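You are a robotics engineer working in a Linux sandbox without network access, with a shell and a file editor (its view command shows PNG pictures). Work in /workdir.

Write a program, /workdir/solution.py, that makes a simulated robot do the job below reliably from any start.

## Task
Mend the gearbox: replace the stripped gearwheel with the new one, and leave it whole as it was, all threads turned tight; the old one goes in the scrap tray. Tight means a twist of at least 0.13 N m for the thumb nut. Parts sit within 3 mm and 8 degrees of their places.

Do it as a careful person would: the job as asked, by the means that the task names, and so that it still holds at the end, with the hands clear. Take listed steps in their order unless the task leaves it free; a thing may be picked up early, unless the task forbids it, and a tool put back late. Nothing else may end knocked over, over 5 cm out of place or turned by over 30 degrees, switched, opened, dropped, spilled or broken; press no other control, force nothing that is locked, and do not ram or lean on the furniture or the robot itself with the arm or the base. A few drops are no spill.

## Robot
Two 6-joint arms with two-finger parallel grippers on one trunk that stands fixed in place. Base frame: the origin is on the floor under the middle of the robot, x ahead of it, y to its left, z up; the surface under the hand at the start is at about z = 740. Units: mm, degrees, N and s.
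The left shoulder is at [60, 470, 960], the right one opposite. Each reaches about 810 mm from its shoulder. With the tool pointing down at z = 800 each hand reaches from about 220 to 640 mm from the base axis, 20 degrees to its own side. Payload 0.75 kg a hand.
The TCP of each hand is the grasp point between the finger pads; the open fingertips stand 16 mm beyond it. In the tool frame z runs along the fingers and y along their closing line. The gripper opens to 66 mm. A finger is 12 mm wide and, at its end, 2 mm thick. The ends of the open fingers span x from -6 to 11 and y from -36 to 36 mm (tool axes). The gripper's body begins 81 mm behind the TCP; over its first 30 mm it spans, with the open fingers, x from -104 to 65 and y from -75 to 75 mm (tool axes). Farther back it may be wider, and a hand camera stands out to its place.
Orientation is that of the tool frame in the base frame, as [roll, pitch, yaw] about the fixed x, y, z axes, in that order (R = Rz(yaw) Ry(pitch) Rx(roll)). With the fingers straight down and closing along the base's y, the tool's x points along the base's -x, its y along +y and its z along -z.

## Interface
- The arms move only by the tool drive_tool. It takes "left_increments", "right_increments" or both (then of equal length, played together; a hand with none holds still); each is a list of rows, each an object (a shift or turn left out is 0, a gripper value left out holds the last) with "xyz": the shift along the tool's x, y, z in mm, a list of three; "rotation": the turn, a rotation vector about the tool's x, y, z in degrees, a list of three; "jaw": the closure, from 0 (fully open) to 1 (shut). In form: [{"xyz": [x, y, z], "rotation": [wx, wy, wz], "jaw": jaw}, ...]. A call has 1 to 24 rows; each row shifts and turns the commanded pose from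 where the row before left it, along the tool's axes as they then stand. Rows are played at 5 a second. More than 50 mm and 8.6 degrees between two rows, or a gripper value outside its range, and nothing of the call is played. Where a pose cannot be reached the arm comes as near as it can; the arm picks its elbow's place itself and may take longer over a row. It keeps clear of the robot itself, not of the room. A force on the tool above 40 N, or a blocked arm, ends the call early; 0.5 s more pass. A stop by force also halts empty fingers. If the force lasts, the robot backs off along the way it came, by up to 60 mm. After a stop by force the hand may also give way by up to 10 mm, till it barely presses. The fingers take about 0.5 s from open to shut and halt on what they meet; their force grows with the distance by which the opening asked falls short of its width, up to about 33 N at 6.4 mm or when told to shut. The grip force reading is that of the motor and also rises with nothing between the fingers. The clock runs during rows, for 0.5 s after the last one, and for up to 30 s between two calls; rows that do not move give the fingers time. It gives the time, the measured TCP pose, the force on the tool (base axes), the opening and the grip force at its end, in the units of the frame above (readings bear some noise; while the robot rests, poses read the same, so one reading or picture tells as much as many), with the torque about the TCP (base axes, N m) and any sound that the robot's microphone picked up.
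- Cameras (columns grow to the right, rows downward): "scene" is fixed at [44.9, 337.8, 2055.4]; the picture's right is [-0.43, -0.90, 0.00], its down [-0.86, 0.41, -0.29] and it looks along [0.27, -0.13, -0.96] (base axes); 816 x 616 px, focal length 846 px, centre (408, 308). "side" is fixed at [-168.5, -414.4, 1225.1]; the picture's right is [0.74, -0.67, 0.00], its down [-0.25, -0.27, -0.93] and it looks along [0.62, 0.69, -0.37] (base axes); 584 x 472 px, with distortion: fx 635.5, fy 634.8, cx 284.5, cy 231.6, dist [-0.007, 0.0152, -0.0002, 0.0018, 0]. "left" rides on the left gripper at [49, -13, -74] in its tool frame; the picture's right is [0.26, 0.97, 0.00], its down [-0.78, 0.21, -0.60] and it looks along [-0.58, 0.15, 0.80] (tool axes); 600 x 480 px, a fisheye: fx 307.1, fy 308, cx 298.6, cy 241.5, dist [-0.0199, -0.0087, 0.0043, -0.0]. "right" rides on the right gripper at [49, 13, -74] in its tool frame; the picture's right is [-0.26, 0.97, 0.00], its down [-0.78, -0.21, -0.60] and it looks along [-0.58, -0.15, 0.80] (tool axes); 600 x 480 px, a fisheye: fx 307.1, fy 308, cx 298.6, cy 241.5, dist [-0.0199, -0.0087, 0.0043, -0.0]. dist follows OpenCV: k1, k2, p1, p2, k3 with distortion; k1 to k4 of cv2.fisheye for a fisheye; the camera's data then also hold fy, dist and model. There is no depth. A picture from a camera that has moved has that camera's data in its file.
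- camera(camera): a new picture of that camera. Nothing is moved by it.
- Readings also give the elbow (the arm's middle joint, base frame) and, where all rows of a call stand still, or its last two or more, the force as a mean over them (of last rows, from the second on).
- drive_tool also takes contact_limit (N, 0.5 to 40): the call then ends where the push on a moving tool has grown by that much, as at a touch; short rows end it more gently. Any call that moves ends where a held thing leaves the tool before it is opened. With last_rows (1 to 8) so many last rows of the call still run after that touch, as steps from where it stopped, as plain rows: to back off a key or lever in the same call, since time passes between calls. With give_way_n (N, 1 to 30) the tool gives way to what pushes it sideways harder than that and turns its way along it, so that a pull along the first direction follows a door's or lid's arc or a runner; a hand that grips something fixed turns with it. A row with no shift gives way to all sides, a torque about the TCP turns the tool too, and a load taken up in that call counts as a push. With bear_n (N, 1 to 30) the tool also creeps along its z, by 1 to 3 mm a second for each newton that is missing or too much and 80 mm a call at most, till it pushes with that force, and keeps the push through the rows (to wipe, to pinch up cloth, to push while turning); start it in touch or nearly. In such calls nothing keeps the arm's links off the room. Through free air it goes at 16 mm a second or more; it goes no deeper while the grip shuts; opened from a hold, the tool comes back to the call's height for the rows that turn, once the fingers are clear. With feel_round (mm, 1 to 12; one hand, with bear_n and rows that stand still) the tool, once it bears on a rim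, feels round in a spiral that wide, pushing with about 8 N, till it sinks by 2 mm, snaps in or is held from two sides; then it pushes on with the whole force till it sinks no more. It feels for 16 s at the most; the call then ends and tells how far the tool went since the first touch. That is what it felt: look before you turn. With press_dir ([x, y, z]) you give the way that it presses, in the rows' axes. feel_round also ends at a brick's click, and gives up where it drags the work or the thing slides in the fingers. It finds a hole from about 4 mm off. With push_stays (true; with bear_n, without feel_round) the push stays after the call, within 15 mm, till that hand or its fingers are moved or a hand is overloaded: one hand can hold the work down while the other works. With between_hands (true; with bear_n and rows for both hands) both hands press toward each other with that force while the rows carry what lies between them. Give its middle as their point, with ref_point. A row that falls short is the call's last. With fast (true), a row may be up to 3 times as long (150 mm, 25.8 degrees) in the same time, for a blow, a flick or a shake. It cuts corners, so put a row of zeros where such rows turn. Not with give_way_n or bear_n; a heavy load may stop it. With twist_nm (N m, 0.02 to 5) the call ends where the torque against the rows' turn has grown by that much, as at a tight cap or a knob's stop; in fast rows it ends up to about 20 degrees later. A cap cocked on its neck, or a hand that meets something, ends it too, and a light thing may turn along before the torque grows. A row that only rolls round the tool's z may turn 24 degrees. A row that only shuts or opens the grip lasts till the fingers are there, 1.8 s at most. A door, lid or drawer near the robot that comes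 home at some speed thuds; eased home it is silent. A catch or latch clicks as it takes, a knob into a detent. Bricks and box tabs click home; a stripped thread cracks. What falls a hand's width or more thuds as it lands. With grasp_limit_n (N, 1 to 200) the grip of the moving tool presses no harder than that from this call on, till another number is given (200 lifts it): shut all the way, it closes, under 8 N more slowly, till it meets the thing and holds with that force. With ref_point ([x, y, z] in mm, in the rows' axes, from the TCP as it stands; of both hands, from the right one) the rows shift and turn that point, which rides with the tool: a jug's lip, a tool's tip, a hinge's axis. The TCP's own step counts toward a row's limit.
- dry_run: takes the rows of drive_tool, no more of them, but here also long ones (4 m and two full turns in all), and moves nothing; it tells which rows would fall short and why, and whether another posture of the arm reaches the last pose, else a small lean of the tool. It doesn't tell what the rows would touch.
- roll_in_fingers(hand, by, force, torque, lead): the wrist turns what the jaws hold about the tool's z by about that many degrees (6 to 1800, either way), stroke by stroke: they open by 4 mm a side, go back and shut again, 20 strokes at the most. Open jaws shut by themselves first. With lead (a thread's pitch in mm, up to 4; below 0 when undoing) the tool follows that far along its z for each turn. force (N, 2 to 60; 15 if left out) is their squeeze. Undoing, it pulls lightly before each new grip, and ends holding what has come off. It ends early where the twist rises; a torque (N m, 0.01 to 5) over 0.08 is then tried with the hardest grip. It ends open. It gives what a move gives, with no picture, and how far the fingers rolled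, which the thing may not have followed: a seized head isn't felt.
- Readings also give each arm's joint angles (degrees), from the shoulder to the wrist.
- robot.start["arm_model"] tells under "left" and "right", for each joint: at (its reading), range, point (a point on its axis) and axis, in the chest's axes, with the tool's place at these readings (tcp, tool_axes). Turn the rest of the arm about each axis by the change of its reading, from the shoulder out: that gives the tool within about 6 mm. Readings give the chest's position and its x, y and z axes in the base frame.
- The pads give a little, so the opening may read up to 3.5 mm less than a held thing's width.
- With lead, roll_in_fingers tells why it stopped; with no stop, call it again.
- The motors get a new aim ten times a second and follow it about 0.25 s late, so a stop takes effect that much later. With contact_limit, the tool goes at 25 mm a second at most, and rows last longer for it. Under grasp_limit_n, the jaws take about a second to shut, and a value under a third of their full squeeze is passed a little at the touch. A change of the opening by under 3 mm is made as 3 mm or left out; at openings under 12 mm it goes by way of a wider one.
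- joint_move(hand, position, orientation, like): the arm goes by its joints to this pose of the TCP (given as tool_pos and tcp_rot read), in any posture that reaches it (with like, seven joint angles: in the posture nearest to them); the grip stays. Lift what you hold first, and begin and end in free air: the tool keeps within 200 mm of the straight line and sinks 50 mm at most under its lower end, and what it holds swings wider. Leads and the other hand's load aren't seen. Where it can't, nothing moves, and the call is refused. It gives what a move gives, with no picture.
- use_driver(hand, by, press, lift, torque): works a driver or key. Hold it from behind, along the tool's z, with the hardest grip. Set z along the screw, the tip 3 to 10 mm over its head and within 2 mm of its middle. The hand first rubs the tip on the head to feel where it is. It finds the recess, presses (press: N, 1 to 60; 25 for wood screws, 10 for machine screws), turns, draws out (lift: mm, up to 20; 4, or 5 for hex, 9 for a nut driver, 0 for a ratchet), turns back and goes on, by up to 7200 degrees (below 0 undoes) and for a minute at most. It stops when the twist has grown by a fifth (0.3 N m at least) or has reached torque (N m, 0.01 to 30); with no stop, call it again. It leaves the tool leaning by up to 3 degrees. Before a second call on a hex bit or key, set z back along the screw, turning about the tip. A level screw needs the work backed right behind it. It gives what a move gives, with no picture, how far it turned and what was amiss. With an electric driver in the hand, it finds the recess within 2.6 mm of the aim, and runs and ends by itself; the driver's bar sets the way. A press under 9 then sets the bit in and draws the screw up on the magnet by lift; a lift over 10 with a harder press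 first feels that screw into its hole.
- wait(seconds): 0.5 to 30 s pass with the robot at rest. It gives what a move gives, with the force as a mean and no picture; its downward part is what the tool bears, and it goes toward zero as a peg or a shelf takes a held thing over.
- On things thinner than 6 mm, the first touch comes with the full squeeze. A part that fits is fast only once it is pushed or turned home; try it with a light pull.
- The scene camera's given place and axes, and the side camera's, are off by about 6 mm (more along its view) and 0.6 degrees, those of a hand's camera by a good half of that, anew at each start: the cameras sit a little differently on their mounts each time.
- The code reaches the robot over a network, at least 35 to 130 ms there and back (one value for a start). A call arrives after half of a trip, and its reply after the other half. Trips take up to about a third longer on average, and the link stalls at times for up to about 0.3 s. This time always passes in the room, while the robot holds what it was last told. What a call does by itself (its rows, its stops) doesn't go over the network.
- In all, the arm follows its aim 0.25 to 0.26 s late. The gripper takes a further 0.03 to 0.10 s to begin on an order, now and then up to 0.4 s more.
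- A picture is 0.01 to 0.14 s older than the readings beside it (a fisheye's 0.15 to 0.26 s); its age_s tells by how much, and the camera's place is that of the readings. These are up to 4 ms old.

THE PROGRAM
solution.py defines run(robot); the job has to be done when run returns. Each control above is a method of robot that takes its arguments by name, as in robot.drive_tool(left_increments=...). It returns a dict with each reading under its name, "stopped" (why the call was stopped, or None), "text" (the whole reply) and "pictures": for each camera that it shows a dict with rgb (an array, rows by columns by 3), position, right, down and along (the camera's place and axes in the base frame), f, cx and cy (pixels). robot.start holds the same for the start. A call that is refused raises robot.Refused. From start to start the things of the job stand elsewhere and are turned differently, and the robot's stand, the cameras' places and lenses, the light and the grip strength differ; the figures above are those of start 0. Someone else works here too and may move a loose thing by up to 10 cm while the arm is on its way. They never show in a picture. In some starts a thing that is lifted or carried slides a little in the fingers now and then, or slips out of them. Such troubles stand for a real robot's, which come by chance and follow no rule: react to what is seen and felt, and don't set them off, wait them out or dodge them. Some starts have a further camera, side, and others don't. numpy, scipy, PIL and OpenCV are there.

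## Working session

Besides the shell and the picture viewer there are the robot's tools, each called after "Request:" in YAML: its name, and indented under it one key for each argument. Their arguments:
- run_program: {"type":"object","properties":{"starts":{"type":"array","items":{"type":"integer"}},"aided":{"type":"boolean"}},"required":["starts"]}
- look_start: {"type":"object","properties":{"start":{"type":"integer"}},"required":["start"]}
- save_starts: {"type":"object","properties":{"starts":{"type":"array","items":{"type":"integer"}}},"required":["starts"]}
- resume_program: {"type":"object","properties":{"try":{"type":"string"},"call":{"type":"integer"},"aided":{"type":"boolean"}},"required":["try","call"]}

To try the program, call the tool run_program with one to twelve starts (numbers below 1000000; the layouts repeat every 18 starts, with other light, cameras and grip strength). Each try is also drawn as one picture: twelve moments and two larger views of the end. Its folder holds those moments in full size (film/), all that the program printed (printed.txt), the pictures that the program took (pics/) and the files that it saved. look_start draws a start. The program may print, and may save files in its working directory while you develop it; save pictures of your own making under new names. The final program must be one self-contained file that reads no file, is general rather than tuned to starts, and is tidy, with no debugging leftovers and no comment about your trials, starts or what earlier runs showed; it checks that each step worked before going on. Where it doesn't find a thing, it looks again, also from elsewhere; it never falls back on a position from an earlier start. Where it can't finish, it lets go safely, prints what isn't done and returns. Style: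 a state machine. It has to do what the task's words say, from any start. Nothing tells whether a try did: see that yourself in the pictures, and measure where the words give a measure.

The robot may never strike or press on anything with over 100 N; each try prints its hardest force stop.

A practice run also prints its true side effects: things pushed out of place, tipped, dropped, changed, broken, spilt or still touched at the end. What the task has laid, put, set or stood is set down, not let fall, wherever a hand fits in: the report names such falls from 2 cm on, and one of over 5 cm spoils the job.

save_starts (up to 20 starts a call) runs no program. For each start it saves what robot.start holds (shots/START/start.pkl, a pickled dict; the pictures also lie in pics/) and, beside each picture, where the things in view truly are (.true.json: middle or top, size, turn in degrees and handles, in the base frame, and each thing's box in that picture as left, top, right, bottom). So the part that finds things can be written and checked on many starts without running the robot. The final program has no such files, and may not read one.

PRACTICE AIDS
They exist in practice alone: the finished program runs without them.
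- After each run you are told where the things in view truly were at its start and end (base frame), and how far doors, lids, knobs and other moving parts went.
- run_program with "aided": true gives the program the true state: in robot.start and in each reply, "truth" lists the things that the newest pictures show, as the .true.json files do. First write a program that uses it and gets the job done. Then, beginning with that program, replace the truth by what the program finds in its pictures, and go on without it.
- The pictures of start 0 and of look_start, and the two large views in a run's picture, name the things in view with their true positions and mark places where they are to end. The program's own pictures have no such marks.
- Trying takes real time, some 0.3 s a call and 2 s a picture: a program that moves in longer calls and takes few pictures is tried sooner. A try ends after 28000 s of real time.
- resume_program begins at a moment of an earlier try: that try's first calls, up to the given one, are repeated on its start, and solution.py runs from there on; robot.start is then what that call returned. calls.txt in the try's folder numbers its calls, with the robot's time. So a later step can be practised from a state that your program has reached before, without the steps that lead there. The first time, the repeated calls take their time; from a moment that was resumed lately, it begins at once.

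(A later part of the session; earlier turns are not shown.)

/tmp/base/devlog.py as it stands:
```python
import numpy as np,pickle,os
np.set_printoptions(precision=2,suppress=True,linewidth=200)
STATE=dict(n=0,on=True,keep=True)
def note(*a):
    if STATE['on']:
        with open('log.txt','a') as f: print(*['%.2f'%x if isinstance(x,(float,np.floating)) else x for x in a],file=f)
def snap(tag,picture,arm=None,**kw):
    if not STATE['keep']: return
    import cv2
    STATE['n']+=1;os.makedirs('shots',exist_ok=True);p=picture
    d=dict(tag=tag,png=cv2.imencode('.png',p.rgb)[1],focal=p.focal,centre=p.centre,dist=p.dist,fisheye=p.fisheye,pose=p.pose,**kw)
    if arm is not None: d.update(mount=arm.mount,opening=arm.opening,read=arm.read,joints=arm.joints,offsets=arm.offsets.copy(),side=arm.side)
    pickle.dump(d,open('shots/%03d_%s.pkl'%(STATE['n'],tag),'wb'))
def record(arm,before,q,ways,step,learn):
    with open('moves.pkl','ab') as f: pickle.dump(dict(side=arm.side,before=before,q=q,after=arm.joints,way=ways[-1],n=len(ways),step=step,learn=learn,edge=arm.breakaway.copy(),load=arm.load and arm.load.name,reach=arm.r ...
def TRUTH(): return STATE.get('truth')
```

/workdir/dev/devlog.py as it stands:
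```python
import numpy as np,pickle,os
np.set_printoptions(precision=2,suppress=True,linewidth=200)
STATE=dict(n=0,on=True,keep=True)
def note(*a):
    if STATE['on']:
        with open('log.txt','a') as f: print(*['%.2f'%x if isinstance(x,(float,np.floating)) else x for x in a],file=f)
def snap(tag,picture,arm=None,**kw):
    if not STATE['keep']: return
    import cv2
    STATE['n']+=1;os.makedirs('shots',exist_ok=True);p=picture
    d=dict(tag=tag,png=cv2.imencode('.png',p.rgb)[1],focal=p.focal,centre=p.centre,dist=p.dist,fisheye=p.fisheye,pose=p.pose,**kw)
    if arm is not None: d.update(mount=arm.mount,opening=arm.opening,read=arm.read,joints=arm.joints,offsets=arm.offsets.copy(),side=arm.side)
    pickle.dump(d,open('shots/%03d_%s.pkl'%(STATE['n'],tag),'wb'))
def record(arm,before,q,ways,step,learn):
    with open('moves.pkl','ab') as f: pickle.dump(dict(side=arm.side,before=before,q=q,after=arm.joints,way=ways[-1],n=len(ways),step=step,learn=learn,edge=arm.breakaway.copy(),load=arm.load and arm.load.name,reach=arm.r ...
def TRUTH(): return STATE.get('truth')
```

```bash
cd /workdir/dev; cat dev.py; cat stub.py; cat build.py
```

```text
from p8_states import *
import devlog,pickle,os,time,glob
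class Rob:
    def __init__(s,r,n=0): s.r=r;s.n=n;s.start=r.start;s.Refused=r.Refused;s.clock=0
    def __getattr__(s,k):
        f=getattr(s.r,k)
        def g(**kw):
            s.n+=1;x=f(**kw);s.clock=x.get('clock',s.clock)
            if k=='camera': devlog.STATE['truth']=[t for t in x.get('truth',[]) if t['name'] in ('thumb nut','bearing bar','gearwheel','stripped gearwheel')]
            t=[l for l in x['text'].split('\n') if 'sound' in l.lower() or 'heard' in l.lower()]
            if t or x.get('stopped'): note('  !!',s.n,s.clock,x.get('stopped'),t)
            if x.get('stopped'): print('!!',s.n,x.get('stopped')[:90],t)
            return x
        return g
def truth(job,*names):
    T=job.robot.camera(camera='scene').get('truth',[])
    note('  TRUE',[(t['name'],t['centre'],t['yaw'],t['tilt']) for t in T if t['name'] in names])
def checkpoint(job,tag=None):
    r=job.robot;tag=tag or job.state.name
    note('==',tag,'call',r.n,'clock',r.clock)
    if job.state.name=='RECOVER': truth(job,'thumb nut','gearbox bed','bearing bar','gearwheel','stripped gearwheel','scrap tray')
    job.robot=job.left.robot=job.right.robot=None
    pickle.dump((job,r.n,[k for k in r.start['pictures']]),open('ck_%04d_%s.pkl'%(r.n,tag),'wb'))
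    job.robot=job.left.robot=job.right.robot=r
    if job.state.name in STOP: raise SystemExit('stop')
Job.checkpoint=checkpoint
STOP=[]
def start(robot,stop=()):
    STOP[:]=stop
    job=Job(Rob(robot))
    try: job.run()
    except SystemExit as e: print('EXIT',e)
def restore(robot,run,call):
    job,n,cams=pickle.load(open(glob.glob('/workdir/runs/%s*/ck_%04d_*.pkl'%(run,call))[0],'rb'))
    job.__dict__.setdefault('failed_grasps',[])
    r=Rob(robot,n);r.start=dict(robot.start,pictures=dict.fromkeys(cams));job.robot=job.left.robot=job.right.robot=r
    return job
def resume(robot,run,call,stop=()):
    STOP[:]=stop
    try: restore(robot,run,call).run()
    except SystemExit as e: print('EXIT',e)
# ---- deliberate drops, to practise recovery
def dropper(p,names=None,limit=2,seed=None):
    rng=np.random.default_rng(seed);orig=Arm.drive;st=dict(n=0)
    def drive(arm,rows,**o):
        part=arm.load
        if part and len(rows)>4 and st['n']<limit and (names is None or any(n in part.name for n in names)) and rng.random()<p*len(rows)/10:
            st['n']+=1;k=int(rng.integers(1,len(rows)))
            orig(arm,rows[:k],**o)
            orig(arm,[{'jaw':jaw_for(part.width+8)},{}]);orig(arm,[{'jaw':1.0},{}])
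            T=arm.robot.camera(camera='scene').get('truth',[])
            note('DROP',part.name,'from',(arm.pose@part.in_hand)[:3,3],[(t['name'],t['centre'],t['tilt']) for t in T if 'centre' in t and t['name'] in('thumb nut','gearbox bed','bearing bar','gearwheel','stripped gearwheel')])
            if arm.opening<part.width-5: raise Trouble('dropped on purpose')
            return orig(arm,rows[k:],**o)
        return orig(arm,rows,**o)
    Arm.drive=drive
# ---- juggling: drop parts at many places and put them upright again
TN={'left thumb nut':'thumb nut','right thumb nut':'thumb nut','new gearwheel':'gearwheel','bearing bar':'bearing bar','stripped gearwheel':'stripped gearwheel'}
def true_of(job,part):
    T=job.robot.camera(camera='scene').get('truth',[])
    return [(t['centre'],t['tilt']) for t in T if t['name']==TN[part.name]]
def drop(job,part,rng,where,tilt=0):
    arm=job.left
    job.pick_up(arm,part)
    if where=='table': P=np.array((rng.uniform(340,480),rng.uniform(370,450),TRAVEL_HEIGHT-rng.uniform(0,60)))
    elif where=='box': P=apply(job.box,(rng.uniform(-70,70),rng.uniform(-35,35),rng.uniform(125,150)))
    else:
        P=apply(job.board,(0,0,0))+job.board[:3,0]*np.sign(job.board[1,0])*rng.uniform(170,240)+job.board[:3,1]*rng.uniform(-50,50);P[2]=TRAVEL_HEIGHT-rng.uniform(0,40)
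    job.travel(arm,frame(leaning(arm.bearing(P)+rng.choice((-90,90)),tilt),P))
    arm.drive([{'jaw':jaw_for(part.width+8)},{},{},{}]);job.lose(arm);job.robot.wait(seconds=2)
    note('DROP',part.name,where,P,true_of(job,part))
def juggle(robot,plan,seed=0):
    STOP[:]=['REMOVE_NUTS'];job=Job(Rob(robot));rng=np.random.default_rng(int(abs(robot.start['left_tool_pos'][0]*10))+seed)
    try: job.run()
    except SystemExit: pass
    STOP[:]=[];lost=set()
    for k,(name,where,tilt) in enumerate(plan):
        part=dict(gear=job.new_gear,nut=job.nuts[0],nut2=job.nuts[1])[name]
        if name in lost: continue
        job.checkpoint('J%d'%k)
        try:
            if part.mounted: job.unscrew(part)
            drop(job,part,rng,where,tilt)
        except Trouble as t:
            note('TROUBLE before drop',t);job.recover();continue
        job.checkpoint('D%d'%k);before=true_of(job,part);n=job.robot.n
        for tries in range(3):
            try: job.park(job.left,part);break
            except Trouble as t: note('TROUBLE',t);print('  trouble',t);job.recover()
        else: lost.add(name)
        print(k,name,where,[b for b in before if b[0][2]!=843],'->',[b for b in true_of(job,part) if b[0][2]!=843],job.robot.n-n,'calls','LOST'*(name in lost));note('RESULT',true_of(job,part))
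        if job.left.load: break
# ---- sliding the gearbox to and fro
def slides(robot,variants):
    STOP[:]=['DRAW_NEAR'];job=Job(Rob(robot))
    try: job.run()
    except SystemExit: pass
    STOP[:]=[];arm,bar=job.left,job.bar
    job.park(arm,job.new_gear)
    def true():
        T={t['name']:t for t in job.robot.camera(camera='scene').get('truth',[])}
        T.update({t['name']:t for t in job.robot.camera(camera='left').get('truth',[])})
        b=T.get('scrap tray') or T.get('scrap top');g=T.get('gearbox bed')
        return (np.array(b['centre'][:2]) if b else np.full(2,np.nan)),(np.array(g['centre']+[g['tilt']]) if g else np.full(4,np.nan))
    def slide(target,keep,lift):
        job.find_gearbox(arm)
        farther=max(job.box,target,key=lambda pose:arm.reach(pose[:3,3]))
        here,job.box=job.box,farther
        _,yaw,lean=job.choose_grasp(arm,bar,job.place_of(bar));job.box=here
        b0,g0=true()
        job.close_on(arm,bar,yaw+heading(here[:3,0])-heading(farther[:3,0]),lean,HARDEST_GRIP)
        hold=inv(job.box)@arm.pose
        f=lambda pose:arm.posture(raised(pose@hold,lift*(arm.reach(pose[:3,3])/470)**2))
        try:
            q=f(job.box);arm.go(q,step=3,learn=False);z0=gap(job.box@hold,arm.pose)[2];_,g1=true()
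            arm.go(f(target),step=6,learn=False,start=q if keep else None);e=gap(target@hold,arm.pose);_,g2=true()
            arm.move(raised(target@hold,-1),step=3,learn=False)
        finally: job.box=levelled(arm.pose@inv(hold),BOARD_TOP)
        job.let_go(arm,bar,20);job.find_gearbox(arm)
        b1,g3=true()
        note('SLIDE',keep,lift,'reach %.0f>%.0f'%(arm.reach(here[:3,3]),arm.reach(target[:3,3])),'lean',lean,'board',norm(b1-b0),'z0',z0,g1[2:],'end',e[:3],g2[2:],'miss',gap(job.box,target)[[0,1,5]])
    home=job.home;u=unit((arm.shoulder-home[:3,3])*(0,1,0))
    for keep,lift in variants:
        for d in (25,0,min(70,max(30,(arm.reach(home[:3,3])-400))),0):
            try: slide(shift(*(u*d))@home,keep,lift)
            except Trouble as t: note('SLIDE trouble',t);job.recover()
# ---- after the job: at what twist does each nut begin to turn?
def verify(robot):
    STOP[:]=[];job=Job(Rob(robot));job.run();arm=job.left
    def angle(part):
        T=job.robot.camera(camera='left').get('truth',[])
        bed=[t for t in T if t['name'] in('gearbox bed','bearing bar')];P=job.place_of(part)[:2,3]
        n=[t for t in T if t['name']=='thumb nut' and norm(np.array(t['centre'][:2])-P)<40]
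        return (n[0]['yaw']-bed[0]['yaw'],bed[0]['yaw']) if n and bed else (np.nan,np.nan)
    for part,way in zip(job.nuts,(1,-1)):
        try:
            across=heading(job.box[:3,0])+20*way-arm.bearing(job.place_of(part)[:3,3])
            job.find_gearbox(arm);a0=angle(part)
            job.grip_nut(part,wrap(across,180),HARDEST_GRIP);out=[(0,0,wrap(angle(part)[0]-a0[0]))]
            for k in range(12 if way>0 else 24):
                arm.spin(1.5*way if k<8 else 3*way);lag=arm.clockwise*(arm.solve(arm.aim,arm.joints)-arm.joints)[5]
                l,t=np.array(arm.roll_samples).T;a=angle(part)
                out.append((abs(lag*(l@t)/(l@l))-ROLL_FRICTION,abs(arm.torque),wrap(a[0]-a0[0])))
                if out[-1][0]>0.27: break
            note('VERIFY',part.name,way,'%.2f'%job.twists[part],' '.join('%.2f/%.2f:%.0f'%o for o in out))
            job.let_go(arm,part,16)
        except Trouble as t: note('VERIFY trouble',t);job.recover()
# ---- parts that stray to the right arm's side
def strays(robot,plan,seed=0):
    STOP[:]=['REMOVE_NUTS'];job=Job(Rob(robot));rng=np.random.default_rng(int(abs(robot.start['left_tool_pos'][0]*10))+seed)
    try: job.run()
    except SystemExit: pass
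    STOP[:]=[];L,R=job.left,job.right
    for k,(name,where) in enumerate(plan):
        part=dict(gear=job.new_gear,nut=job.nuts[0],nut2=job.nuts[1])[name]
        try:
            if part.mounted: job.unscrew(part)
            job.pick_up(L,part);job.set_down(L,part,job.meeting_place(part),FLAT)
            box=job.box;job.find_gearbox(R);job.pick_up(R,part)
            for _ in range(500):
                P=np.array((rng.uniform(320,500),rng.uniform(*((-160,-20) if where=='near' else (-330,-160))),TRAVEL_HEIGHT-rng.uniform(0,60)))
                if norm((P-job.tray[:3,3])[:2])>85 and norm((P-job.box[:3,3])[:2])>100 and L.reach(P)>630 and R.reach(P)<600: break
            job.travel(R,frame(leaning(R.bearing(P)+rng.choice((-90,90)),rng.choice((0,0,25))),P))
            R.drive([{'jaw':jaw_for(part.width+8)},{},{},{}]);job.lose(R);job.robot.wait(seconds=2);job.rest(R)
            part.pose=job.box@shift(0,40,0);job.box=box;job.find_gearbox(L)
        except Trouble as t:
            note('TROUBLE before drop',t);print('before drop:',t);return
        before=true_of(job,part);n=job.robot.n;note('DROP',part.name,P,before);job.checkpoint('D%d'%k)
        job.troubles.clear();job.state=State.REMOVE_BAR
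        job.remove_bar=Parker(job,part);job.run();del job.remove_bar
        after=[b for b in true_of(job,part) if b[0][2]!=843]
        print(k,name,[b for b in before if b[0][2]!=843],'->',after,job.robot.n-n,'calls')
        if part.fallen or part.pose[1,3]<200: return
class Parker:
    def __init__(s,job,part): s.job,s.part=job,part
    def __call__(s): s.job.park(s.job.left,s.part);return State.DONE
# ---- dropping the bar
def bars(robot,count,seed=0):
    STOP[:]=['REMOVE_BAR'];job=Job(Rob(robot));rng=np.random.default_rng(int(abs(robot.start['left_tool_pos'][0]*10))+seed)
    try: job.run()
    except SystemExit: pass
    STOP[:]=[];L,part=job.left,job.bar
    for k in range(count):
        try:
            job.pick_up(L,part)
            P=apply(job.box,(rng.uniform(-120,0),rng.uniform(-60,60),rng.uniform(135,160)));P[0]=np.clip(P[0],340,470)
            if k%3==2: P=np.array((rng.uniform(360,450),rng.uniform(220,330),TRAVEL_HEIGHT))
            R=pointing_down(L.bearing(P)+rng.uniform(-90,90));R=R@turn((rng.choice((0,20,-20,30,-30)),rng.uniform(-10,10),0))
            job.travel(L,frame(R,P+(0,0,12)))
            L.drive([{'jaw':jaw_for(part.width+14)},{},{},{}]);job.lose(L);job.robot.wait(seconds=2)
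        except Trouble as t:
            note('TROUBLE before drop',t);print('before drop:',t);job.recover();continue
        before=true_of(job,part);n=job.robot.n;note('DROP',part.name,P,before);job.checkpoint('D%d'%k)
        job.troubles.clear();job.state=State.REMOVE_BAR
        job.remove_bar=Parker(job,part);job.run();del job.remove_bar
        print(k,before,'->',true_of(job,part),job.robot.n-n,'calls')
        if max(job.troubles.values(),default=0)>=TRIES: return
def sides(robot,count,seed=0):
    STOP[:]=['REMOVE_BAR'];job=Job(Rob(robot));rng=np.random.default_rng(int(abs(robot.start['left_tool_pos'][0]*10))+seed)
    try: job.run()
    except SystemExit: pass
    STOP[:]=[];L,part=job.left,job.bar;flat=0
    for k in range(count):
        try:
            job.pick_up(L,part)
            P=np.array((rng.uniform(350,420),rng.uniform(370,440),740+rng.uniform(70,130)))
            R=pointing_down(L.bearing(P)+rng.uniform(-60,60))@turn((rng.choice((-1,1))*rng.uniform(35,55),0,0))
            job.travel(L,frame(R,P))
            L.drive([{'jaw':0},{},{},{}]);job.lose(L);L.move(raised(L.pose@shift(z=-25),10));job.robot.wait(seconds=2)
        except Trouble as t:
            note('TROUBLE before drop',t);print('before drop:',t);job.recover();continue
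        job.rest(L);before=true_of(job,part);n=job.robot.n;note('DROP',part.name,P,before);job.checkpoint('D%d'%k)
        job.troubles.clear();job.state=State.REMOVE_BAR
        job.remove_bar=Parker(job,part);job.run();del job.remove_bar
        if job.troubles: print(k,before,'->',true_of(job,part),job.robot.n-n,'calls')
        else: flat+=1
        if max(job.troubles.values(),default=0)>=TRIES: break
    print('without trouble:',flat)
import sys;sys.path.insert(0,'/workdir/dev')
import dev
def run(robot): dev.start(robot)
"""concatenate p1..p8 into a self-contained solution (dev lines stripped)"""
import re,ast,sys,subprocess
HEAD='''"""Mends the gearbox: nuts and bearing bar off, stripped gearwheel to the scrap tray, new one on, bar on, nuts tight.

The hand cameras measure everything relative to the fingers by fitting the parts' outlines to the pictures.
`Job` is the state machine; `Cell` knows what is where and handles parts; `Arm` steers one soft, sticky arm.
"""
import itertools
from collections import Counter
from contextlib import suppress
from dataclasses import dataclass, replace
from enum import Enum, auto

import cv2
import numpy as np
from scipy.spatial.transform import Rotation
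'''
def strip(src):
    tree=ast.parse(src);kill=set()
    for n in ast.walk(tree):
        if isinstance(n,(ast.Import,ast.ImportFrom)): kill|=set(range(n.lineno,n.end_lineno+1))
        if isinstance(n,ast.Expr) and isinstance(n.value,ast.Call) and getattr(n.value.func,'id','') in('note','snap','record'):
            kill|=set(range(n.lineno,n.end_lineno+1))
    return '\n'.join(l for i,l in enumerate(src.split('\n'),1) if i not in kill and not l.rstrip().endswith('# dev')).strip('\n')
import glob
parts=[strip(open(f).read()) for f in sorted(glob.glob('/workdir/dev/p[0-9]_*.py'))]
src=HEAD+'\n'+'\n\n\n'.join(parts)+'\n'
if 'auto()' not in src: src=src.replace('Enum, auto','Enum')
src=re.sub(r'\n{4,}','\n\n\n',src)
tree=ast.parse(src)
# unused locals / names
for f in ast.walk(tree):
    if isinstance(f,ast.FunctionDef):
        st={n.id for n in ast.walk(f) if isinstance(n,ast.Name) and isinstance(n.ctx,ast.Store)}|{a.arg for a in f.args.args}
        ld={n.id for n in ast.walk(f) if isinstance(n,ast.Name) and isinstance(n.ctx,ast.Load)}
        u=st-ld-{'_','self'}
        if u: print('unused in',f.name,u)
words=re.findall(r'\w+',src)
from collections import Counter
c=Counter(words)
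for n in ast.walk(tree):
    if isinstance(n,(ast.FunctionDef,ast.ClassDef)) and c[n.name]<2 and c[n.name.upper()]<1 and n.name!='run': print('unused def',n.name)
for n in tree.body:
    if isinstance(n,ast.Assign):
        for t in ast.walk(n.targets[0]):
            if isinstance(t,ast.Name) and c[t.id]<2: print('unused const',t.id)
for i,l in enumerate(src.split('\n'),1):
    if len(l)>125: print('long',i,len(l))
out=sys.argv[1] if len(sys.argv)>1 else '/workdir/solution.py'
open(out,'w').write(src);print(out,len(src.split('\n')),'lines')
```

```bash
cd /workdir; ls runs | grep 062; ls runs/062_start185* | head -30; cat runs/062_start185*/printed.txt; ls runs/062_start185*/pics | tail -40; cat dev/mont.py; cat dev/p5_find.py
```

```text
062_start175
062_start176
062_start177
062_start178
062_start179
062_start180
062_start181
062_start182
062_start183
062_start184
062_start185
062_start186
calls.txt
film
film.png
pics
printed.txt
solution.py
While taking the bearing bar off: the left arm was stopped: stopped in row 4 (left hand): the held thing left the tool; the commanded pose is now the measured one.
While taking the bearing bar off: the gearbox cannot be found.
While taking the bearing bar off: the gearbox cannot be found.
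While taking the bearing bar off: the gearbox cannot be found.
While taking the bearing bar off: the gearbox cannot be found.
While taking the bearing bar off: the gearbox cannot be found.
While taking the bearing bar off: the gearbox cannot be found.
While taking the bearing bar off: the gearbox is not where it was.
While taking the bearing bar off: the gearbox is not where it was.
While taking the bearing bar off: the gearbox is not where it was.
Not done: taking the bearing bar off; putting the stripped gearwheel in the scrap tray; fitting the new gearwheel; fitting the bearing bar; screwing the thumb nuts tight; checking the mended gearbox; putting the gearbox back.
338_left.json
338_left.png
341_left.json
341_left.png
343_left.json
343_left.png
345_left.json
345_left.png
347_left.json
347_left.png
354_left.json
354_left.png
356_left.json
356_left.png
358_left.json
358_left.png
360_left.json
360_left.png
367_left.json
367_left.png
369_left.json
369_left.png
371_left.json
371_left.png
373_left.json
373_left.png
375_left.json
375_left.png
381_left.json
381_left.png
384_left.json
384_left.png
386_left.json
386_left.png
388_left.json
388_left.png
390_left.json
390_left.png
392_left.json
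392_left.png
import sys,glob,os
from PIL import Image,ImageDraw
d=glob.glob('/workdir/runs/%s*'%sys.argv[1])[0];a,b=int(sys.argv[2]),int(sys.argv[3]);w=int(sys.argv[4]) if len(sys.argv)>4 else 300
fs=[f for f in sorted(glob.glob(d+'/pics/*.png')) if a<=int(os.path.basename(f)[:3])<=b]
n=1500//w;h=w*4//5;W=Image.new('RGB',(n*w,h*((len(fs)+n-1)//n)))
for i,f in enumerate(fs):
    im=Image.open(f).resize((w,h));ImageDraw.Draw(im).text((3,3),os.path.basename(f)[:-4],fill=(255,255,0));W.paste(im,(i%n*w,i//n*h))
W.save('/tmp/a.png');print(len(fs))
from p4_parts import *
from dataclasses import dataclass, replace
# ------------------------------------------------------------------ finding things by colour and shape

EDGE_ON = 0.25  # a disc that is foreshortened to less than this would match any straight edge
BLUE, RED, YELLOW, WHITE, GLARE = (-1, 0, 1), (1, -1, 0), (0, 1, -1), (0, 0, 1), (0, 1, -0.3)


@dataclass
class Look:
    """How a thing stands out from above: its size and height, a hue (weights of log colours) and how much."""
    half: object
    top: float
    hue: tuple
    contrast: float
    cell: float
    symmetry: float = 0.0
    glossy: bool = False

    def variants(self):
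        """Where a glossy thing mirrors the light, it stands out by its glare instead of its hue."""
        return [self] + [replace(self, hue=GLARE)] * self.glossy

    def probes(self):
        """Pairs of points just inside and outside the outline."""
        rim = Solid(0, 0, 0, 0, self.half).rim
        rim = rim[np.linspace(0, len(rim) - 1, 36).astype(int)]
        outward = rim[:, [4, 3, 5]] * (1, -1, 0) * np.resize((1.3, 3.0), 36)[:, None] * self.cell
        return np.stack([rim[:, :3] - outward, rim[:, :3] + outward], 1)


BOARD_LOOK = Look((230, 120), 0, YELLOW, 0.25, 4.0, 180)
TRAY_LOOK = Look((50, 50), 20, RED, 0.4, 3.0, 90)
GEARBOX_LOOK = Look((49, 11), 87, BLUE, 0.35, 2.0, 180)
BAR_LOOK = Look((73, 11), 10, BLUE, 0.35, 2.0, 180)
NEW_GEAR_LOOK = Look(24.5, 9, WHITE, 0.3, 2.0)
OLD_GEAR_LOOK = Look(24.5, 9, YELLOW, 0.3, 2.0)
NUT_LOOK = Look(13.0, 11, YELLOW, 0.3, 1.5, glossy=True)


def log_colours(picture, pixels):
    """Log colours at an array of pixels; NaN where the picture does not show them."""
    u = pixels.astype(np.float32)
    colours = np.log(cv2.remap(picture.soft, u[..., 0], u[..., 1], cv2.INTER_LINEAR) ** 2 + 0.03)
    colours[~picture.shows(u)] = np.nan
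    return colours


def level_grid(centre, cells, cell, height):
    steps = np.arange(-cells, cells + 1) * cell
    x, y = np.meshgrid(centre[0] + steps, centre[1] + steps, indexing="ij")
    return np.stack([x, y, np.full_like(x, height)], -1)


def find_shapes(picture, look, centre, radius, floor, least=0.45):
    """(score, pose) of the places within `radius` where the thing may stand, the likeliest first."""
    probes = look.probes() / look.cell
    cells, border = int(radius / look.cell), int(np.linalg.norm(probes, axis=2).max()) + 2
    hue = log_colours(picture, picture.project(level_grid(centre, cells + border, look.cell, floor + look.top))) @ look.hue
    hue = (hue / look.contrast).astype(np.float32)
    size = 2 * cells + 1
    step = np.degrees(1.5 / border)
    yaws = np.arange(0, look.symmetry, step) if look.symmetry else np.zeros(1)
    best, best_yaw = np.zeros((size, size), np.float32), np.zeros((size, size))
    for yaw in yaws:
        score = np.zeros_like(best)
        for (i, j, _), (k, m, _) in np.round(probes @ rot_z(yaw).T).astype(int) + border:
            contrast = hue[i:i + size, j:j + size] - hue[k:k + size, m:m + size]
            score += np.clip(cv2.patchNaNs(contrast, 0.2), -0.5, 1)
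        score = cv2.GaussianBlur(score / len(probes), (0, 0), 0.8)
        best_yaw[score > best] = yaw
        best = np.maximum(best, score)
    places = level_grid(centre, cells, look.cell, floor)
    peaks = (best >= cv2.dilate(best, np.ones((15, 15)))) & (best > least) \
        & (np.linalg.norm(places[..., :2] - centre[:2], axis=2) < radius)
    found = [(float(best[i, j]), frame(rot_z(best_yaw[i, j]), places[i, j])) for i, j in np.argwhere(peaks)]
    return sorted(found, key=lambda f: -f[0])


def fallen_places(picture, look, centre, radius, floors):
    """Poses at which a part may have come to rest on one of some levels, flat or on its edge."""
    looks = look.variants()
    if look.symmetry:
        looks.append(replace(look, half=(look.half[0], 6), top=look.top + 6))
    else:
        looks.append(replace(look, half=(look.half, 8), top=look.half, symmetry=180))
    found = [(score - 0.1 * (shape is not look), raised(pose, shape.top - look.top)) for shape in looks for floor in floors
             for score, pose in find_shapes(picture, shape, centre, radius, floor, 0.45)[:5]]
    return [pose for _, pose in sorted(found, key=lambda f: -f[0])]


def stands_out(picture, look, solid, pose):
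    """The share of a solid's surroundings from which it differs by the part's hue."""
    u = picture.project(apply(pose, np.vstack([solid.rim[:, :3] + (0, 0, z) for z in (solid.z0, solid.z1)])))
    hull = cv2.convexHull(u.astype(np.float32))[:, 0]
    border = np.vstack([np.linspace(a, b, int(norm(b - a)) + 1) for a, b in zip(hull, np.roll(hull, -1, 0))])
    spokes = border - border.mean(0)
    inner, outer = (log_colours(picture, border[None] + step)[0] @ look.hue
                    for step in (-0.35 * spokes, 5 * spokes / np.linalg.norm(spokes, axis=1)[:, None]))
    contrast = (np.percentile(np.nan_to_num(inner, nan=-9), 70) - outer) / look.contrast
    return float(np.mean(np.nan_to_num(np.clip(contrast, 0, 1), nan=0.4)))


def any_way_up(picture, solids, boss, place):
    """Likely (pose, merit) pairs of a part that is seen at about this place, whichever way it is tilted.

    The two sides of a round part differ only by the `boss` on one of them, so that counts extra.
    """
    def facing(pose):
        return unit(eye - pose[:3, 3]) @ pose[:3, 2]

    middle, free = np.array((0, 0, 7.0)), (10, 10, 10, 8, 8, 5)
    point, eye = apply(place, middle), picture.pose[:3, 3]
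    rough, fits = [], []
    for tilt in (0, 20, 40, 65, 90, 115, 140, 160, 180) if boss else (0, 15, 30):
        for way in np.linspace(0, 360, int(14 * np.sin(np.radians(tilt))) + 1, endpoint=False):
            R = turn(rot_z(way) @ (tilt, 0, 0)) @ place[:3, :3]
            _, start = slide(picture, solids, frame(R, point - R @ middle), 14)
            rough.append(refine(picture, solids, start, start, free, (), (5, 3.5, 2.5, 2)))
    rough.sort(key=lambda fit: -fit[1])
    for side in (1, -1):
        for start in [pose for pose, _ in rough if side * facing(pose) > EDGE_ON][:4]:
            pose, merit = refine(picture, solids, start, start, free)
            if boss and side * (boss.z0 - middle[2]) > 0:
                merit += 0.7 * (refine(picture, [boss], pose, pose, [0.1] * 6, (), (2,))[1] - 0.25)
            if side * facing(pose) > EDGE_ON:
                fits.append((pose, merit + 0.05 * (abs(wrap(tilt_of(pose), 90)) < 8)))
    return fits


def on_narrow_side(picture, solids, place, floor):
    """Likely (pose, merit) pairs of the bar, should it stand on a narrow side with at least one end on the floor."""
    def height(R):
        return floor + np.abs(R[2, :2]) @ solids[0].half

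    middle, eye, fits = np.array((0, 0, 5.0)), picture.pose[:3, 3], []
    sight = apply(place, middle) - eye
    for slope in range(-24, 25, 12):
        R = place[:3, :3] @ turn((0, slope, 0)) @ turn((90, 0, 0))
        start = frame(R, eye + sight * (height(R) - eye[2]) / sight[2] - R @ middle)
        fits.append(locate(picture, solids, start, (10, 3, 10, 2, 5, 6), (), 20))
    return [(pose, merit) for pose, merit in fits if abs(apply(pose, middle)[2] - height(pose)) < 18]


class FreeSpace:
    """A map of where the table is bare, kept up from pictures."""
    CELL = 4.0

    def __init__(self, centre):
        self.grid = level_grid(centre, 44, self.CELL, TABLE_TOP)
        self.bare = np.zeros(self.grid.shape[:2], bool)
        self.barred = np.zeros_like(self.bare)

    def update(self, picture, hiding=()):
        """Takes over what the picture shows; `hiding` lists the (solids, pose) of things in front of the table."""
        colours = log_colours(picture, picture.project(self.grid))
        unseen = np.isnan(colours[..., 0])
        for solids, pose in hiding:
            eye, points = apply(inv(pose), picture.pose[:3, 3]), apply(inv(pose), self.grid.reshape(-1, 3))
            for solid in solids:
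                unseen |= solid.hides(eye, points, -6.0).reshape(unseen.shape)
        usual = np.median(colours[~unseen], axis=0)
        colours[unseen] = usual
        colours = cv2.GaussianBlur(colours, (0, 0), 1.0)
        steep = np.abs(colours - cv2.GaussianBlur(colours, (0, 0), 1.5)).max(2) > 0.06
        odd = (np.ptp(colours - usual, axis=2) > 0.25) | (np.abs((colours - usual).mean(2)) > 1.0)
        shown = cv2.dilate(unseen.astype(np.uint8), np.ones((5, 5))) == 0
        self.bare[shown] = ~(steep | odd)[shown]

    def bar(self, point):
        self.barred |= np.linalg.norm((self.grid - point)[..., :2], axis=2) < 30

    def radii(self):
        """For each point of the grid, how far around it the table is bare."""
        free = np.pad(self.bare & ~self.barred, 1).astype(np.uint8)
        return cv2.distanceTransform(free, cv2.DIST_L2, 5)[1:-1, 1:-1] * self.CELL
```

```bash
cd /workdir/dev; python mont.py 062_start185 180 260 375; cat p4_parts.py; grep -n "" /workdir/runs/062_start185/calls.txt | sed -n 175,215p | cut -c1-170
```

```text
15
from p3_arm import *
# ------------------------------------------------------------------ the parts, in mm

TABLE_TOP, BOARD_TOP = 740.0, 749.0
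STUD_X, STUD_TOP = 62.0, 101.0
PIN_X, PIN_TOP = 17.0, 83.5
PLATE_TOP = 48.35
GEAR_SEAT, BAR_SEAT, NUT_SEAT = 60.0, 77.0, 87.0
THREAD_LENGTH, THREAD_PITCH = 6.0, 1.0
UNSEEN = (0, 0, 0, 0)


def disc(x, y, z, radius, weight=1.0, under=False):
    return Solid(x, y, z, z, radius, (weight, 0, 0, 0), under=under)


def nut_solids(x=0.0, z=0.0):
    return [Solid(x, 0, z + 4.7, z + 13.3, 13.15, (0, 0, 0.5, 0.5)),
            disc(x, 0, z + 14, 12.35, 1.5), disc(x, 0, z + 14, 3.2, 2)]


def bar_solids(z=0.0):
    return [Solid(0, 0, z, z + 10, (72.6, 10.6), (1, 0.4, 0.6, 1))] \
        + [disc(x, 0, z + 10, 2.55) for x in (-PIN_X, PIN_X)] + [disc(x, 0, z + 10, 3.3) for x in (-STUD_X, STUD_X)]


def gear_solids(x=0.0, z=0.0, weight=1.0):
    return [Solid(x, 0, z, z + 10.2, 24.9, (weight, 0.7 * weight, 0, 0), tooth=3.1),
            Solid(x, 0, z + 10.2, z + 16, 7.75, (0.5, 0.5, 0.5, 0)), disc(x, 0, z + 16, 2.3, 2 * weight)]


# What shows of a part only once it has fallen over.
NUT_COLLAR = Solid(0, 0, 0, 4, 6.9, (1, 0.7, 0.7, 0))
NUT_UNDERSIDE = [NUT_COLLAR, disc(0, 0, 4, 12.35, 1.5, True), disc(0, 0, 0, 3.3, 2, True)]
BAR_UNDERSIDE = [disc(hole.at[0], 0, 0, hole.half, 1, True) for hole in bar_solids()[1:]]
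GEAR_UNDERSIDE = [Solid(0, 0, 0, 10.2, 24.9, (0, 0, 0.5, 0.5), tooth=3.1), disc(0, 0, 0, 2.3, 2, True)]


def gearbox_solids(gear, bar, nuts):
    """The gearbox about the middle of its foot, x toward the gearwheel; `nuts` maps a stud to its nut's rise."""
    solids = [Solid(0, 0, 0, 8.6, (78, 36), (1, 0.2, 1, 1)), Solid(0, 0, 46.7, PLATE_TOP, (71.57, 29.55), (1, 0.5, 0.5, 0)),
              Solid(-PIN_X, 0, 50, 58, 22.0, (0.3, 0, 0, 0), tooth=3.1), Solid(-PIN_X, 0, 58, 71, 11, UNSEEN),
              Solid(-46, 0, 50, 58, 7.1, (0.3, 0, 0, 0), tooth=3.1),
              Solid(PIN_X, 0, PLATE_TOP, GEAR_SEAT, 5.87, (1, 0.5, 0.5, 0.5))]
    solids += [disc(i * 64.6, j * 22.3, PLATE_TOP, 3.2, 0.3) for i in (1, -1) for j in (1, -1)]
    for x in (-STUD_X, STUD_X):
        solids.append(Solid(x, 0, PLATE_TOP, BAR_SEAT, 5.22, (1, 1, 1, 1)))
        if x in nuts:
            solids += nut_solids(x, NUT_SEAT + nuts[x])
        else:
            solids += [Solid(x, 0, BAR_SEAT, STUD_TOP - 0.7, 2.92, (1, 0, 0, 1)), disc(x, 0, STUD_TOP, 2.0)]
    if gear:
        solids += gear_solids(PIN_X, GEAR_SEAT, 0.3)
    if bar:
        return solids + bar_solids(BAR_SEAT)[:3]
    for x in (-PIN_X, PIN_X):
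        solids += [Solid(x, 0, GEAR_SEAT, PIN_TOP - 0.7, 2.3, (0, 0, 0, 1)), disc(x, 0, PIN_TOP, 1.47, 1.5)]
    return solids
175:175 330.4 s drive_tool
176:176 332.4 s drive_tool
177:177 336.5 s drive_tool
178:178 337.3 s drive_tool
179:179 338.5 s drive_tool
180:180 342.6 s drive_tool
181:181 342.7 s camera
182:182 345.0 s drive_tool
183:183 346.8 s drive_tool
184:184 350.9 s drive_tool
185:185 353.5 s drive_tool
186:186 353.6 s camera
187:187 355.4 s drive_tool
188:188 360.3 s drive_tool
189:189 360.4 s camera
190:190 362.7 s drive_tool
191:191 362.9 s camera
192:192 367.7 s drive_tool
193:193 369.9 s drive_tool
194:194 370.0 s camera
195:195 372.2 s drive_tool
196:196 374.9 s drive_tool
197:197 375.7 s drive_tool
198:198 377.0 s drive_tool
199:199 379.0 s drive_tool
200:200 381.3 s drive_tool
201:201 384.7 s drive_tool
202:202 384.9 s camera
203:203 389.4 s drive_tool
204:204 389.5 s camera
205:205 391.6 s drive_tool
206:206 391.7 s camera
207:207 394.0 s drive_tool
208:208 395.2 s drive_tool
209:209 398.7 s drive_tool
210:210 398.8 s camera
211:211 401.1 s drive_tool
212:212 401.9 s joint_move
213:213 402.7 s drive_tool
214:214 404.0 s drive_tool
215:215 407.8 s drive_tool
```

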